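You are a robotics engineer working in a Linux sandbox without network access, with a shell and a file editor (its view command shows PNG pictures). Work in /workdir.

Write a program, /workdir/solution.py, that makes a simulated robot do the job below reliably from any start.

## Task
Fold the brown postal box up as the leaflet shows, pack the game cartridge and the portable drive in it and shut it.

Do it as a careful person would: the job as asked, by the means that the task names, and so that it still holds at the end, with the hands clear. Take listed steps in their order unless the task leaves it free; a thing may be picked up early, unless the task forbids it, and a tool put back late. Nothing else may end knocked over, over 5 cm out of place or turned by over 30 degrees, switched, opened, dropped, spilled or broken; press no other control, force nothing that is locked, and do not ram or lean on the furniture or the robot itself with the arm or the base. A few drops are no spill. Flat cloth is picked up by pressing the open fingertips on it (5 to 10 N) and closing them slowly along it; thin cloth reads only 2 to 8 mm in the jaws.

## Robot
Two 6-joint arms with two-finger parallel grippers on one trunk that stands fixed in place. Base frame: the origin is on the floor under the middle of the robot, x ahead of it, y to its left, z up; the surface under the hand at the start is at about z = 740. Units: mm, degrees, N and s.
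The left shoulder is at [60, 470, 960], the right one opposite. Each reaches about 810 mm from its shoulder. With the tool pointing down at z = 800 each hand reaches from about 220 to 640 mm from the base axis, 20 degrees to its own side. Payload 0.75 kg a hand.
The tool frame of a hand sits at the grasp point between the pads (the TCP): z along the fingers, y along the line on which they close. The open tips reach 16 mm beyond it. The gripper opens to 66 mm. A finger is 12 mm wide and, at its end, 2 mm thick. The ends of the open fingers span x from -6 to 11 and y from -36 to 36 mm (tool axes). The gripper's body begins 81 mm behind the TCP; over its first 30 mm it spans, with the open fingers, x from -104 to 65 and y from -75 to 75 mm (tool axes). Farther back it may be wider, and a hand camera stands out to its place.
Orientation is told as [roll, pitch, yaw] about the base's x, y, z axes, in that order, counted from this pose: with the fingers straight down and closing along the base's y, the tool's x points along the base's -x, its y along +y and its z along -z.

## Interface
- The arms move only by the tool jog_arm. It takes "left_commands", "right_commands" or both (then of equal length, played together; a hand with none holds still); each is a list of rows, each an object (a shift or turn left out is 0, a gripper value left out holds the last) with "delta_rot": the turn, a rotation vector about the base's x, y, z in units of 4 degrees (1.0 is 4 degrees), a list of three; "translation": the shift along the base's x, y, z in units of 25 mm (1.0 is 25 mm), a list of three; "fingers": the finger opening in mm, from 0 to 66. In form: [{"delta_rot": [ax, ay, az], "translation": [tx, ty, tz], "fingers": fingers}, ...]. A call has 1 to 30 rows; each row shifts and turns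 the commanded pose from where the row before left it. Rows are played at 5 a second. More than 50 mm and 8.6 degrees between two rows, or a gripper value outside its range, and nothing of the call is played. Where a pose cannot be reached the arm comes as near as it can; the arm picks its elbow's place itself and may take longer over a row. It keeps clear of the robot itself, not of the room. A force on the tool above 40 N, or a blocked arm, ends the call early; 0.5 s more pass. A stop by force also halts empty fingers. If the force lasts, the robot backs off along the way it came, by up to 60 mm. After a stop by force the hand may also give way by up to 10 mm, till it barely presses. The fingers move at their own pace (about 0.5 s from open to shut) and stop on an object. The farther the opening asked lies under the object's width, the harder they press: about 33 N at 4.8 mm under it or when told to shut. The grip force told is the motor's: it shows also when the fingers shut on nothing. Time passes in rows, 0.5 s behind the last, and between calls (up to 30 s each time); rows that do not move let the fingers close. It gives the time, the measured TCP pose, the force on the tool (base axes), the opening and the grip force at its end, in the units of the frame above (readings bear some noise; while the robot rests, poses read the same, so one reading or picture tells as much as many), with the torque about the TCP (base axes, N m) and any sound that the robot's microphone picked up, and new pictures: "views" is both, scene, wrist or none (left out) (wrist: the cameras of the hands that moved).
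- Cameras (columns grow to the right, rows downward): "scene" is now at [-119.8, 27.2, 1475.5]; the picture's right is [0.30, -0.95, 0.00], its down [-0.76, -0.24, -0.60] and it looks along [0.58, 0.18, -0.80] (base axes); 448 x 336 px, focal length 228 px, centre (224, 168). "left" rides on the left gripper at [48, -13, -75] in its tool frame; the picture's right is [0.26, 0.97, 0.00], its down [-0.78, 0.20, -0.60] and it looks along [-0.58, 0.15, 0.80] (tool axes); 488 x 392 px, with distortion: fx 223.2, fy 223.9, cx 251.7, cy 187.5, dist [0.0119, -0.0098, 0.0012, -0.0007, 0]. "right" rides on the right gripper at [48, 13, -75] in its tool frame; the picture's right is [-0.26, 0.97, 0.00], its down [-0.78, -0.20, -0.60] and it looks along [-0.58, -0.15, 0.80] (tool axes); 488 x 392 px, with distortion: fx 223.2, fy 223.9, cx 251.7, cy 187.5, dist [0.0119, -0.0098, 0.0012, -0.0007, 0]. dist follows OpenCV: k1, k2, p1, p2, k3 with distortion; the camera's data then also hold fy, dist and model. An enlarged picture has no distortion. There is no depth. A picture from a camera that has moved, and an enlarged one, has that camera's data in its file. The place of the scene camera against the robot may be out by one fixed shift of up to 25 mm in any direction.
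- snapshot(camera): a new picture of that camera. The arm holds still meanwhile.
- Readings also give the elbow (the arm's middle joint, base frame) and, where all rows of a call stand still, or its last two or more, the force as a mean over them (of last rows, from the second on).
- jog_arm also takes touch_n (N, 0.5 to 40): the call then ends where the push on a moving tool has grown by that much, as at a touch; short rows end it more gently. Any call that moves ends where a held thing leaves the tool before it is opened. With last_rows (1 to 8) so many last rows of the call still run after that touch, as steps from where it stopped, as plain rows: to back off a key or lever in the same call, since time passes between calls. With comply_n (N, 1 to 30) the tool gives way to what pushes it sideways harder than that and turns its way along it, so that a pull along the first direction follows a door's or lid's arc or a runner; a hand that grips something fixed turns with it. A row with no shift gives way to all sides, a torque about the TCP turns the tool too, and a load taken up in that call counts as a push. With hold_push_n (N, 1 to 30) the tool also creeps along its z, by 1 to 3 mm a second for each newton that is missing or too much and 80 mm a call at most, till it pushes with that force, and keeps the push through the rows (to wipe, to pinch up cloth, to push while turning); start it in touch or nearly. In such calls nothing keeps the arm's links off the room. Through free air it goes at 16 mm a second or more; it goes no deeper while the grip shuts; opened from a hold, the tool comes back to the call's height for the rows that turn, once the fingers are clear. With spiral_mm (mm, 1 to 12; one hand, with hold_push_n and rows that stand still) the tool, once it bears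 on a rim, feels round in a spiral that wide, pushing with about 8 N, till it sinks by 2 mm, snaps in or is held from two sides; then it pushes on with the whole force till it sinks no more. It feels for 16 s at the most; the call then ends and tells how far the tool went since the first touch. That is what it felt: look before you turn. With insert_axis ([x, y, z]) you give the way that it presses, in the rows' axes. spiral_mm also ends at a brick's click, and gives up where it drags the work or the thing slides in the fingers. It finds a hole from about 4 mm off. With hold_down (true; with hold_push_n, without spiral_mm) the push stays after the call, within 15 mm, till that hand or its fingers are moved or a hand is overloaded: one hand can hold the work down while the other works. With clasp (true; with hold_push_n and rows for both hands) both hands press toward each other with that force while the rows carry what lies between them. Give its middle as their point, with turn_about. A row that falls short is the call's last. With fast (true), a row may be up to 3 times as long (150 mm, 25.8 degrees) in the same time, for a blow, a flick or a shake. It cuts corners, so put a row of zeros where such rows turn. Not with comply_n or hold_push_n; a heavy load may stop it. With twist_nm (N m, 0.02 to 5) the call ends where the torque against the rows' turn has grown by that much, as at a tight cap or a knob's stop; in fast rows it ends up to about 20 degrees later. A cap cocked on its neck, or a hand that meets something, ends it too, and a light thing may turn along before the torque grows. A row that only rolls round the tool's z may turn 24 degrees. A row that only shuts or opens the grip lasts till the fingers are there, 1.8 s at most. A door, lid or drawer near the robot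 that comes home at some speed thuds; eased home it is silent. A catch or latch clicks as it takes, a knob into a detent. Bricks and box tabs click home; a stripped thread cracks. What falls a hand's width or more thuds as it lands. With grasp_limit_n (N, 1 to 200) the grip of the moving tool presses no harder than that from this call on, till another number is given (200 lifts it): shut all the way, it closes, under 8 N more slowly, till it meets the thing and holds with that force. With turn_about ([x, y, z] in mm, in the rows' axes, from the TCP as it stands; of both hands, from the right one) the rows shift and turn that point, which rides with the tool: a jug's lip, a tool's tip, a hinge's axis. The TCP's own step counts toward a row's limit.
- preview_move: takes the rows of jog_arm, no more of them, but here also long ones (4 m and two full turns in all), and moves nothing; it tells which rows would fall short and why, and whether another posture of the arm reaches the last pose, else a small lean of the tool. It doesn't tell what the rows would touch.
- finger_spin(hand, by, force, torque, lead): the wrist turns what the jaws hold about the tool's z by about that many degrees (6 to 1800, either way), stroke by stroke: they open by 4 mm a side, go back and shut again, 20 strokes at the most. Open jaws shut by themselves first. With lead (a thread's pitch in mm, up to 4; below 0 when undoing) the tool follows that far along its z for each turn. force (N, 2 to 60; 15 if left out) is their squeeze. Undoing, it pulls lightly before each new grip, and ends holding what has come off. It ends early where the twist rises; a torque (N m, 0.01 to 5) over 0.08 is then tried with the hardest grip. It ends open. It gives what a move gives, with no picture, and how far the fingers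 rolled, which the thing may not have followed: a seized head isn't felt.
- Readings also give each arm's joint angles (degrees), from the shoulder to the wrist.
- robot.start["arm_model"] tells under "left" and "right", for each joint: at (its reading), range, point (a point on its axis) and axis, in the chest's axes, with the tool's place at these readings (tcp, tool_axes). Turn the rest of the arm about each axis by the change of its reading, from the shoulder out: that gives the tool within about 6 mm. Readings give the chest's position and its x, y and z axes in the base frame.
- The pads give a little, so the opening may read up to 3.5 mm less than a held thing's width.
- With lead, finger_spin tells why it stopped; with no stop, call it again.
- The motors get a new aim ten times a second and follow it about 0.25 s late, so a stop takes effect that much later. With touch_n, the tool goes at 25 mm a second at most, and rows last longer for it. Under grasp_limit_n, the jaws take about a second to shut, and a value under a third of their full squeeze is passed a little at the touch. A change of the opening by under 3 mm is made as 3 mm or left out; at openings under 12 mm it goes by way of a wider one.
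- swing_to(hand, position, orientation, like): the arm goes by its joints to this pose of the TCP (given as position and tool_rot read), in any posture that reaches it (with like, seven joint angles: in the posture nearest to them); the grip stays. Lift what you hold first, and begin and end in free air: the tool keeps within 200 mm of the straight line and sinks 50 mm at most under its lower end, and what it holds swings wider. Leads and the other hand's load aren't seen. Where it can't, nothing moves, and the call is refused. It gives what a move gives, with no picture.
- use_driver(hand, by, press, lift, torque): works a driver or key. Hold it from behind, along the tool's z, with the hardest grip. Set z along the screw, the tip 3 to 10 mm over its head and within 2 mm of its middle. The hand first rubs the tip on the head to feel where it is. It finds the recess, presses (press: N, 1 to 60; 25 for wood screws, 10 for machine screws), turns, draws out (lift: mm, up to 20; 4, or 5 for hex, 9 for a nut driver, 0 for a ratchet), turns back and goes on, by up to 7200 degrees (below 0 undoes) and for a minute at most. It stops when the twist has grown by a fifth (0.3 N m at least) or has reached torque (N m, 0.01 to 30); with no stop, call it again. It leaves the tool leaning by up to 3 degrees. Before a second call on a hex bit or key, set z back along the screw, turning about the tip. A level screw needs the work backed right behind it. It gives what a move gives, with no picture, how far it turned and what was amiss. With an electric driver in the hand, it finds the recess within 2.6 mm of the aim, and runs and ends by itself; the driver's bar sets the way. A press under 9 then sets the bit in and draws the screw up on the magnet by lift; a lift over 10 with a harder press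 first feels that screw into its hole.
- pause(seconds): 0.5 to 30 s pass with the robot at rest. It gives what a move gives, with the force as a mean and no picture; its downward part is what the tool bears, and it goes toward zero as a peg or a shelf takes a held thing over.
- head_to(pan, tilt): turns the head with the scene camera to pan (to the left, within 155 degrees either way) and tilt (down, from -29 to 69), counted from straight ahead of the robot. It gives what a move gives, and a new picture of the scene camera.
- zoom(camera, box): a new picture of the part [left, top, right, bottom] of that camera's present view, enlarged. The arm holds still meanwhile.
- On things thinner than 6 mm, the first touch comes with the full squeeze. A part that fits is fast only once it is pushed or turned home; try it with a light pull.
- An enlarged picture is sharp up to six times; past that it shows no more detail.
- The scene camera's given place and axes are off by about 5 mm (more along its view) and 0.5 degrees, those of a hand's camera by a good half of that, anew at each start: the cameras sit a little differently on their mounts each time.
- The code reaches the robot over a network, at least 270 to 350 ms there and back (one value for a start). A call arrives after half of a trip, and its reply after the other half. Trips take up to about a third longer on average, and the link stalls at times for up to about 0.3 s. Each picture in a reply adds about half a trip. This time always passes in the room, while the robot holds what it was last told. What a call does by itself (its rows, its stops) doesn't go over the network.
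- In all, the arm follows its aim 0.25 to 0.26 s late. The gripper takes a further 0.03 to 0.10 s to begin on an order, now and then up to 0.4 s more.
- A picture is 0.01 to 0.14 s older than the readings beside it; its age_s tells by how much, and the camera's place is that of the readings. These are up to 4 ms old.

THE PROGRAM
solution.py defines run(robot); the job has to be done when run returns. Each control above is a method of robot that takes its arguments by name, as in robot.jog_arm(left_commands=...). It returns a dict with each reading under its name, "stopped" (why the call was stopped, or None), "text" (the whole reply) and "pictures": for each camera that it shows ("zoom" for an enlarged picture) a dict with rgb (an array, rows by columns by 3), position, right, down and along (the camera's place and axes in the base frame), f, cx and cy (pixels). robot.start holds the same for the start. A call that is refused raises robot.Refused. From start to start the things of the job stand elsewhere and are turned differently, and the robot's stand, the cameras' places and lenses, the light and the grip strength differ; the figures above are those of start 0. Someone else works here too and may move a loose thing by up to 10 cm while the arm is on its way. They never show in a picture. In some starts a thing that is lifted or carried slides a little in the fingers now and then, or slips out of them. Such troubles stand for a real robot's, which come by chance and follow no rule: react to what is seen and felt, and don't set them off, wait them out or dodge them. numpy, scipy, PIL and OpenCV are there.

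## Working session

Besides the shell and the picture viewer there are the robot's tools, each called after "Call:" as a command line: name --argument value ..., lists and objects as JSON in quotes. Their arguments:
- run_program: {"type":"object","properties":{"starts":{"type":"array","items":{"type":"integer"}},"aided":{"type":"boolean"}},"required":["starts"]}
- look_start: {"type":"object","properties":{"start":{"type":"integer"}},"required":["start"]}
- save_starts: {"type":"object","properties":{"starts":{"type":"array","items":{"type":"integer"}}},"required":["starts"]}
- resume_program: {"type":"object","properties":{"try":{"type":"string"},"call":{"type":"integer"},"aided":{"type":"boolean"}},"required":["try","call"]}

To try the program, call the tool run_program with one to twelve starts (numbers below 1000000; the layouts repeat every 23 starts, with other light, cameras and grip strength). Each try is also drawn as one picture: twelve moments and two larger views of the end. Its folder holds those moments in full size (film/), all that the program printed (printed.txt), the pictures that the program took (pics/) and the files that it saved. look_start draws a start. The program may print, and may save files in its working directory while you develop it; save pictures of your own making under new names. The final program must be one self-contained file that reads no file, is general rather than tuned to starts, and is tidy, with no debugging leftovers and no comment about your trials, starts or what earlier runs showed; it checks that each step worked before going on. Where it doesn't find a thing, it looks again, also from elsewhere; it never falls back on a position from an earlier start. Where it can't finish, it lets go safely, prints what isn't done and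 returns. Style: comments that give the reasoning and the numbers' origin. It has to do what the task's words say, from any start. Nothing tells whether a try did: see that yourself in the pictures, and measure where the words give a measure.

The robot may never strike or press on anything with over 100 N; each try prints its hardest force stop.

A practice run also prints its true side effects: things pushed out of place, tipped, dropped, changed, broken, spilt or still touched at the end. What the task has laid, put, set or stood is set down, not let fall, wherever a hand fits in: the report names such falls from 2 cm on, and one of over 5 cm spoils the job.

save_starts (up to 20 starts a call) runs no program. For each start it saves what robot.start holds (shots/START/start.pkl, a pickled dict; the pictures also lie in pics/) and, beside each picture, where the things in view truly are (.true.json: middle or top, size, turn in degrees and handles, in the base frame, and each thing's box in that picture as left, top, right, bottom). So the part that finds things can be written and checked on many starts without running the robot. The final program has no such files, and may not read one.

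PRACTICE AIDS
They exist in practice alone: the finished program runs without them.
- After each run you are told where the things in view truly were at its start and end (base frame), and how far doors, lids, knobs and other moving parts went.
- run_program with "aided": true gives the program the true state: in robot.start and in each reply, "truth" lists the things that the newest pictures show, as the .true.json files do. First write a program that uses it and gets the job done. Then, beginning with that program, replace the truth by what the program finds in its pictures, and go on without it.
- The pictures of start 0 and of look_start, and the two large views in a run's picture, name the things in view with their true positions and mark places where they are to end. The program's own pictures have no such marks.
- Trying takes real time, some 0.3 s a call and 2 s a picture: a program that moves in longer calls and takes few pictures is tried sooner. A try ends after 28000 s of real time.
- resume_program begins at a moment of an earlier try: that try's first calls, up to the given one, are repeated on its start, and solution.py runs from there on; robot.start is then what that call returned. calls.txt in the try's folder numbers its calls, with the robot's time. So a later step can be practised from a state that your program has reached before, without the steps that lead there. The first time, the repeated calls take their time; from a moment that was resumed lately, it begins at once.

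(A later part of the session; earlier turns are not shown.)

View /tmp/m.png

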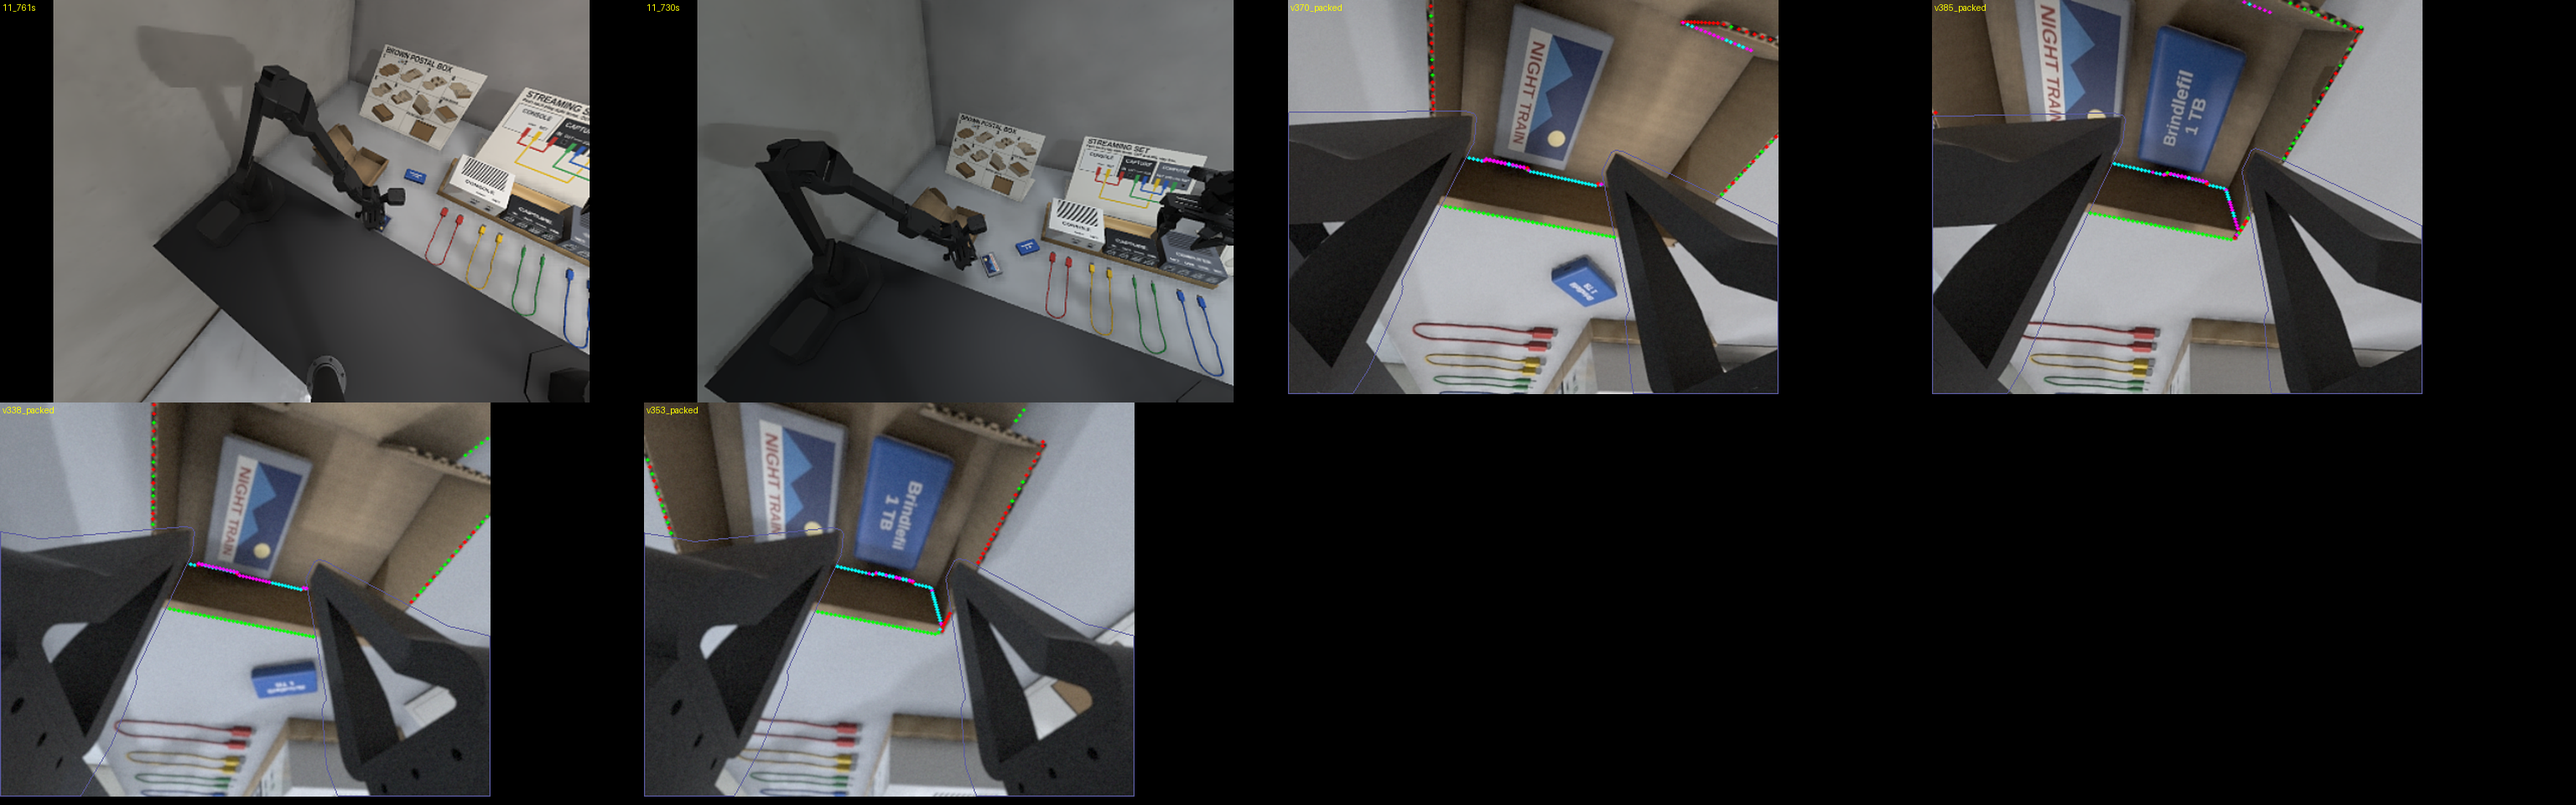

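```bash
cd /workdir && grep -E " lid |see (behind|ajar|shut|backed|folded|prised)|shut|RES" runs/078_start6/log.txt | cut -c1-190; grep -E "lean |level|roll|down|  in |seat|press |latch|see (pushed|rolled|bent|tipped|rim)|held|tip " runs/067_start6/log.txt | sed -n '/tip /,/latch/p' | cut -c1-210; grep -h "TEXT" runs/067_start6/log.txt | cut -c1-200 | head -12
```

```text
[301] see prised 74 0.97 [414.2 258.8] -5.0 | T (414,257,742,-5,t0) flap=21.3 wing+=90.8 wing-=92.8 side+=89.6 side-=89.3 top=89.6 front=89.4 
[301] RES flap S 14 tilt 0 HELD 45 43.9>37.1/11.1 rest 21.3
[309] see folded 79 0.96 [416.4 254.8] -3.7 | T (417,253,742,-4,t0) flap=52.0 wing+=90.8 wing-=92.8 side+=89.6 side-=89.3 top=89.6 front=89.4 
[322] see backed 126 0.57 [418.5 251.1] -3.6 | T (418,253,741,-4,t0) top=88.8 front=89.4 side+=89.5 side-=89.4 back ear+=90.1 back ear-=90.1 back=42.1 wing-=92.8 flap=51.7 
[352] shut 21.99 -1
[357] see behind 293 0.63 [417.4 252.7] -3.8 | T (417,253,741,-4,t0) flap=51.7 wing+=90.8 wing-=92.8 back=42.1 back ear+=90.1 back ear-=90.1 side+=89.5 side-=89.3 top=88.8 
[359]    lid lift [1.  1.1 0.4] [ 1.2 -1.   3.5] 44.8 43.20 0.00 (417,253,741,-4,t0) flap=53.4 lid=1.3 back=54.9 
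[360]    lid lift [-0.   2.6  0.5] [1.1 1.2 4.8] 44.8 43.20 0.60 (417,253,741,-4,t0) flap=57.6 lid=3.6 back=68.6 
[361]    lid lift [0.4 0.7 1.1] [0.8 1.  4.6] 44.8 43.40 0.90 (417,253,741,-4,t0) flap=71.0 lid=6.7 back=81.3 
[362]    lid fold [0.2 0.3 2.1] [-0.8  0.4 -2.9] 41.2 40.70 0.60 (417,253,741,-4,t0) flap=81.0 lid=7.4 back=84.5 
[363]    lid fold [ 0.8 -0.4  3.3] [-0.3  1.2 -1.9] 37.8 38.00 0.90 (417,253,741,-4,t0) flap=89.0 lid=9.4 back=86.8 
[364]    lid fold [ 0.9 -1.7  4.2] [ 0.6  1.4 -0.5] 35.8 35.50 1.20 (417,253,741,-4,t0) flap=94.1 lid=10.4 back=89.5 
[365]    lid fold [ 1.1 -2.   2.9] [-5.8  2.1  3.4] 33.8 32.80 1.20 (417,253,741,-4,t0) flap=103.1 lid=13.4 back=90.5 
[366]    lid carry [ 1.5 -2.6  2.5] [-6.7  3.9  2.5] 33.8 32.60 0.40 (417,253,741,-4,t0) flap=103.8 lid=26.0 back=90.5 
[367]    lid carry [ 1.5 -3.3  2.7] [-6.1  4.6  2.7] 33.8 32.60 0.50 (417,253,741,-4,t0) flap=102.8 lid=37.3 back=90.5 
[368]    lid carry [ 0.5 -4.1  1.5] [-6.5  5.4  2.7] 33.8 32.90 1.70 (416,254,741,-4,t0) flap=99.9 lid=50.2 back=89.5 
[369]    lid carry [ 0.2 -2.9  0.5] [-7.5  6.8  1.5] 33.8 32.90 1.90 (416,256,741,-4,t0) flap=98.6 lid=63.6 back=87.8 
[370] see ajar 123 0.98 [415.8 254.6] -3.8 | T (416,256,741,-4,t0) flap=98.5 top=88.8 lid=64.0 front=89.4 wing-=92.7 side-=89.3 back=87.8 
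[371]    lid 160 [-0.2 -1.9 -0.7] [-5.4  6.4  2.5] 33.8 32.90 2.30 (414,261,741,-4,t0) flap=94.8 lid=75.1 back=87.1 
[372]    lid 165 [-0.8 -1.5 -1.4] [-6.7  9.2  4.3] 33.8 32.60 1.30 (414,261,741,-4,t0) flap=93.1 lid=81.1 back=86.2 
[373]    lid in [ 0.2  3.5 -3.1] [ 8.2 -6.4  0.4] 40.5 40.10 0.00 (412,254,741,-3,t0) flap=92.5 lid=83.7 back=86.5 
[374]    lid in [-0.9  3.3 -4.7] [ 7.  -6.1 -1.1] 48.7 48.40 0.00 (412,242,741,-4,t0) flap=90.9 lid=87.1 back=86.8 
[375]    lid in [-1.7  2.9 -3.9] [ 7.9 -5.8 -2.9] 52.0 51.70 0.50 (411,238,741,-4,t0) flap=88.9 lid=90.4 back=87.4 
[376]    lid in [-1.7  2.6 -0.5] [ 5.6 -4.5  3.2] 52.0 51.50 0.00 (411,238,741,-4,t0) flap=87.1 lid=92.5 back=87.4 
[377]    lid down [-0.6  1.9 -0.2] [-6.7  6.1  2.3] 52.0 51.50 0.00 (411,238,741,-4,t0) flap=87.0 lid=92.5 back=87.4 
[379] RES lid (411,238,741,-4,t0) top=88.8 lid=92.6 flap=87.0 front=89.4 side-=89.2 back=87.4 
[380] see shut 220 0.15 [415.  254.7] -3.7 | T top=88.8 lid=92.6 flap=87.0 inner=90.3 front=89.4 wing+=90.1 wing-=92.0 side+=89.5 side-=89.2 back=87.4 back ear-=89.4 
[380] CHECKPOINT shut 380
[139] tip 10.06 back ear+ -1
[146]   held 2.00
[153] see tipped 167 0.80 [411.5 301.5] -26.9 | T (411,302,742,-27,t0) back ear+=90.0 side+=89.9 front ear+=89.4 front=45.5 side-=83.1 front ear-=87.4 
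[158] see rim 348 0.50 [411.2 302. ] -27.2 | T (411,302,742,-27,t0) front=45.5 front ear+=89.4 front ear-=87.4 side+=89.9 side-=83.1 back ear+=90.0 back ear-=87.0 
[161]   held 2.20
[168] see bent 312 0.52 [409.6 337. ] -0.1 | T (410,337,742,0,t0) top=17.4 front=51.3 front ear+=90.1 front ear-=88.6 side+=89.7 side-=83.1 back ear+=90.0 back ear-=87.0 
[172] see pushed 78 0.21 [410.  372.7] -1.0 | T (410,373,741,-1,t0) top=18.1 front=52.1 front ear-=88.3 front ear+=90.1 side+=89.6 side-=83.1 back ear+=90.0 back ear-=87.0 
[174] see pushed 141 0.60 [410.1 379.7] -0.1 | T (410,380,742,0,t0) inner=4.5 top=26.8 front=71.1 side+=89.6 side-=83.1 back ear+=90.0 back ear-=87.0 
[175]    lean A -36.5,77.5 B 7.1,75.7 ln -2.3 F 5,6 g 43.7 0.1 (415,380,745,1,t3) inner=10.9 top=47.1 front=91.0 side+=89.3 side-=83.1 
[176]    level A -38.5,47.6 B 5.8,47.9 ln 0.4 F 1,7 g 44.3 0.1 (411,379,741,0,t0) top=84.6 inner=11.2 front=90.1 side+=89.2 side-=88.6 
[177]    roll A -33.4,30.2 B 1.9,30.4 ln 0.2 F -1,9 g 35.3 0.2 (410,379,741,0,t0) top=98.5 inner=26.5 front=90.5 side+=90.0 side-=90.6 
[178]    down A -30.7,6.8 B 2.6,9.7 ln 5.0 F 3,8 g 33.5 2.9 (410,379,741,0,t0) inner=51.5 front=90.5 top=97.7 side+=90.1 side-=90.6 
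[179]    in A -7.5,7.3 B 1.1,8.1 ln 5.0 F -4,8 g 8.6 30.4 (411,380,741,0,t0) inner=103.8 front=90.4 top=76.6 side+=89.9 side-=88.7 
[182]    seat 9 2 A -7.5,14.4 B 1.3,14.5 ln 0.2 F -2,21 g 8.8 12.6 (411,379,742,0,t0) inner=100.0 front=89.7 top=80.4 side+=89.7 side-=88.8 
[184] see rolled 129 0.69 [411. 379.] -0.0 | T (411,379,742,0,t0) top=80.3 inner=98.8 front=89.5 side+=89.7 side-=88.8 back ear+=89.9 back ear-=87.0 
[188] see press 206 0.68 [411.9 380. ] 0.1 | T (411,379,742,0,t0) top=80.3 inner=98.8 front=89.5 side-=88.8 side+=89.7 back ear-=87.0 
[191]    press 10 [-5.6 51.1] [ 2.   0.6 12.5] (411,379,742,0,t0) top=80.4 inner=98.6 front=89.5 side+=89.7 side-=88.8 
[192]    press 20 [-6.2 49.9] [ 2.   0.3 17.9] (411,379,742,0,t0) top=89.3 inner=89.9 front=89.5 side+=89.7 side-=89.1 
[194] RES latch 2 0 (411,379,742,0,t0) top=89.7 inner=89.5 front=89.4 
[0] TEXT right joints allow a turn about the tool's z of: [140.0, -200.0] ['stopped', 'text', 'time', "right joints allow a turn about the tool's z of", 'head pan, tilt', 'truth', 'pictures']
[1] TEXT left joints allow a turn about the tool's z of: [190.0, -150.0] ['stopped', 'text', 'time', "left joints allow a turn about the tool's z of", 'head pan, tilt', 'truth', 'pictures']
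[2] TEXT taken ['stopped', 'text', 'taken', 'truth', 'pictures']
[181] TEXT heard: click, click ['stopped', 'text', 'time', "left joints allow a turn about the tool's z of", 'head pan, tilt', 'heard', 'truth', 'pictures']
[354] TEXT the left forearm leant on something, up to 10 N ['stopped', 'text', 'time', "left joints allow a turn about the tool's z of", 'the left forearm leant on something, up to 10 N', 'head pan, t
```

```bash
cd /workdir; ls; ls src dev; wc -l src/* dev/*.py
```

```text
__pycache__
build.py
cal20.pkl
dev
ds.py
ev.py
feas.py
geo.py
last.sh
log.txt
mont.py
pics
runs
shots
solution.py
solution_old.py
src
start0
t.py
tab.py
tv.py
u.py
dev:
base.py
ctl.py
dbg.py
devtools.py
e1.py
e2.py
e3.py
fold.py
fold_045.py
fold_049.py
fold_050.py
fold_052.py
fold_062.py
fold_067.py
fold_078.py
fold_old.py
kin.py
p1.py
p2.py
p3.py
p4.py
p5.py
p6.py
p7.py
pass1.txt
u.py
vis.py

src:
a_model.py
b_vision.py
   232 src/a_model.py
   361 src/b_vision.py
    41 dev/base.py
   147 dev/ctl.py
    13 dev/dbg.py
   104 dev/devtools.py
    24 dev/e1.py
    20 dev/e2.py
    22 dev/e3.py
   366 dev/fold.py
    97 dev/fold_045.py
   150 dev/fold_049.py
   262 dev/fold_050.py
   284 dev/fold_052.py
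   335 dev/fold_062.py
   349 dev/fold_067.py
   366 dev/fold_078.py
    70 dev/fold_old.py
    32 dev/kin.py
    27 dev/p1.py
    22 dev/p2.py
    40 dev/p3.py
    27 dev/p4.py
    41 dev/p5.py
    46 dev/p6.py
    13 dev/p7.py
    29 dev/u.py
   242 dev/vis.py
  3762 total
```

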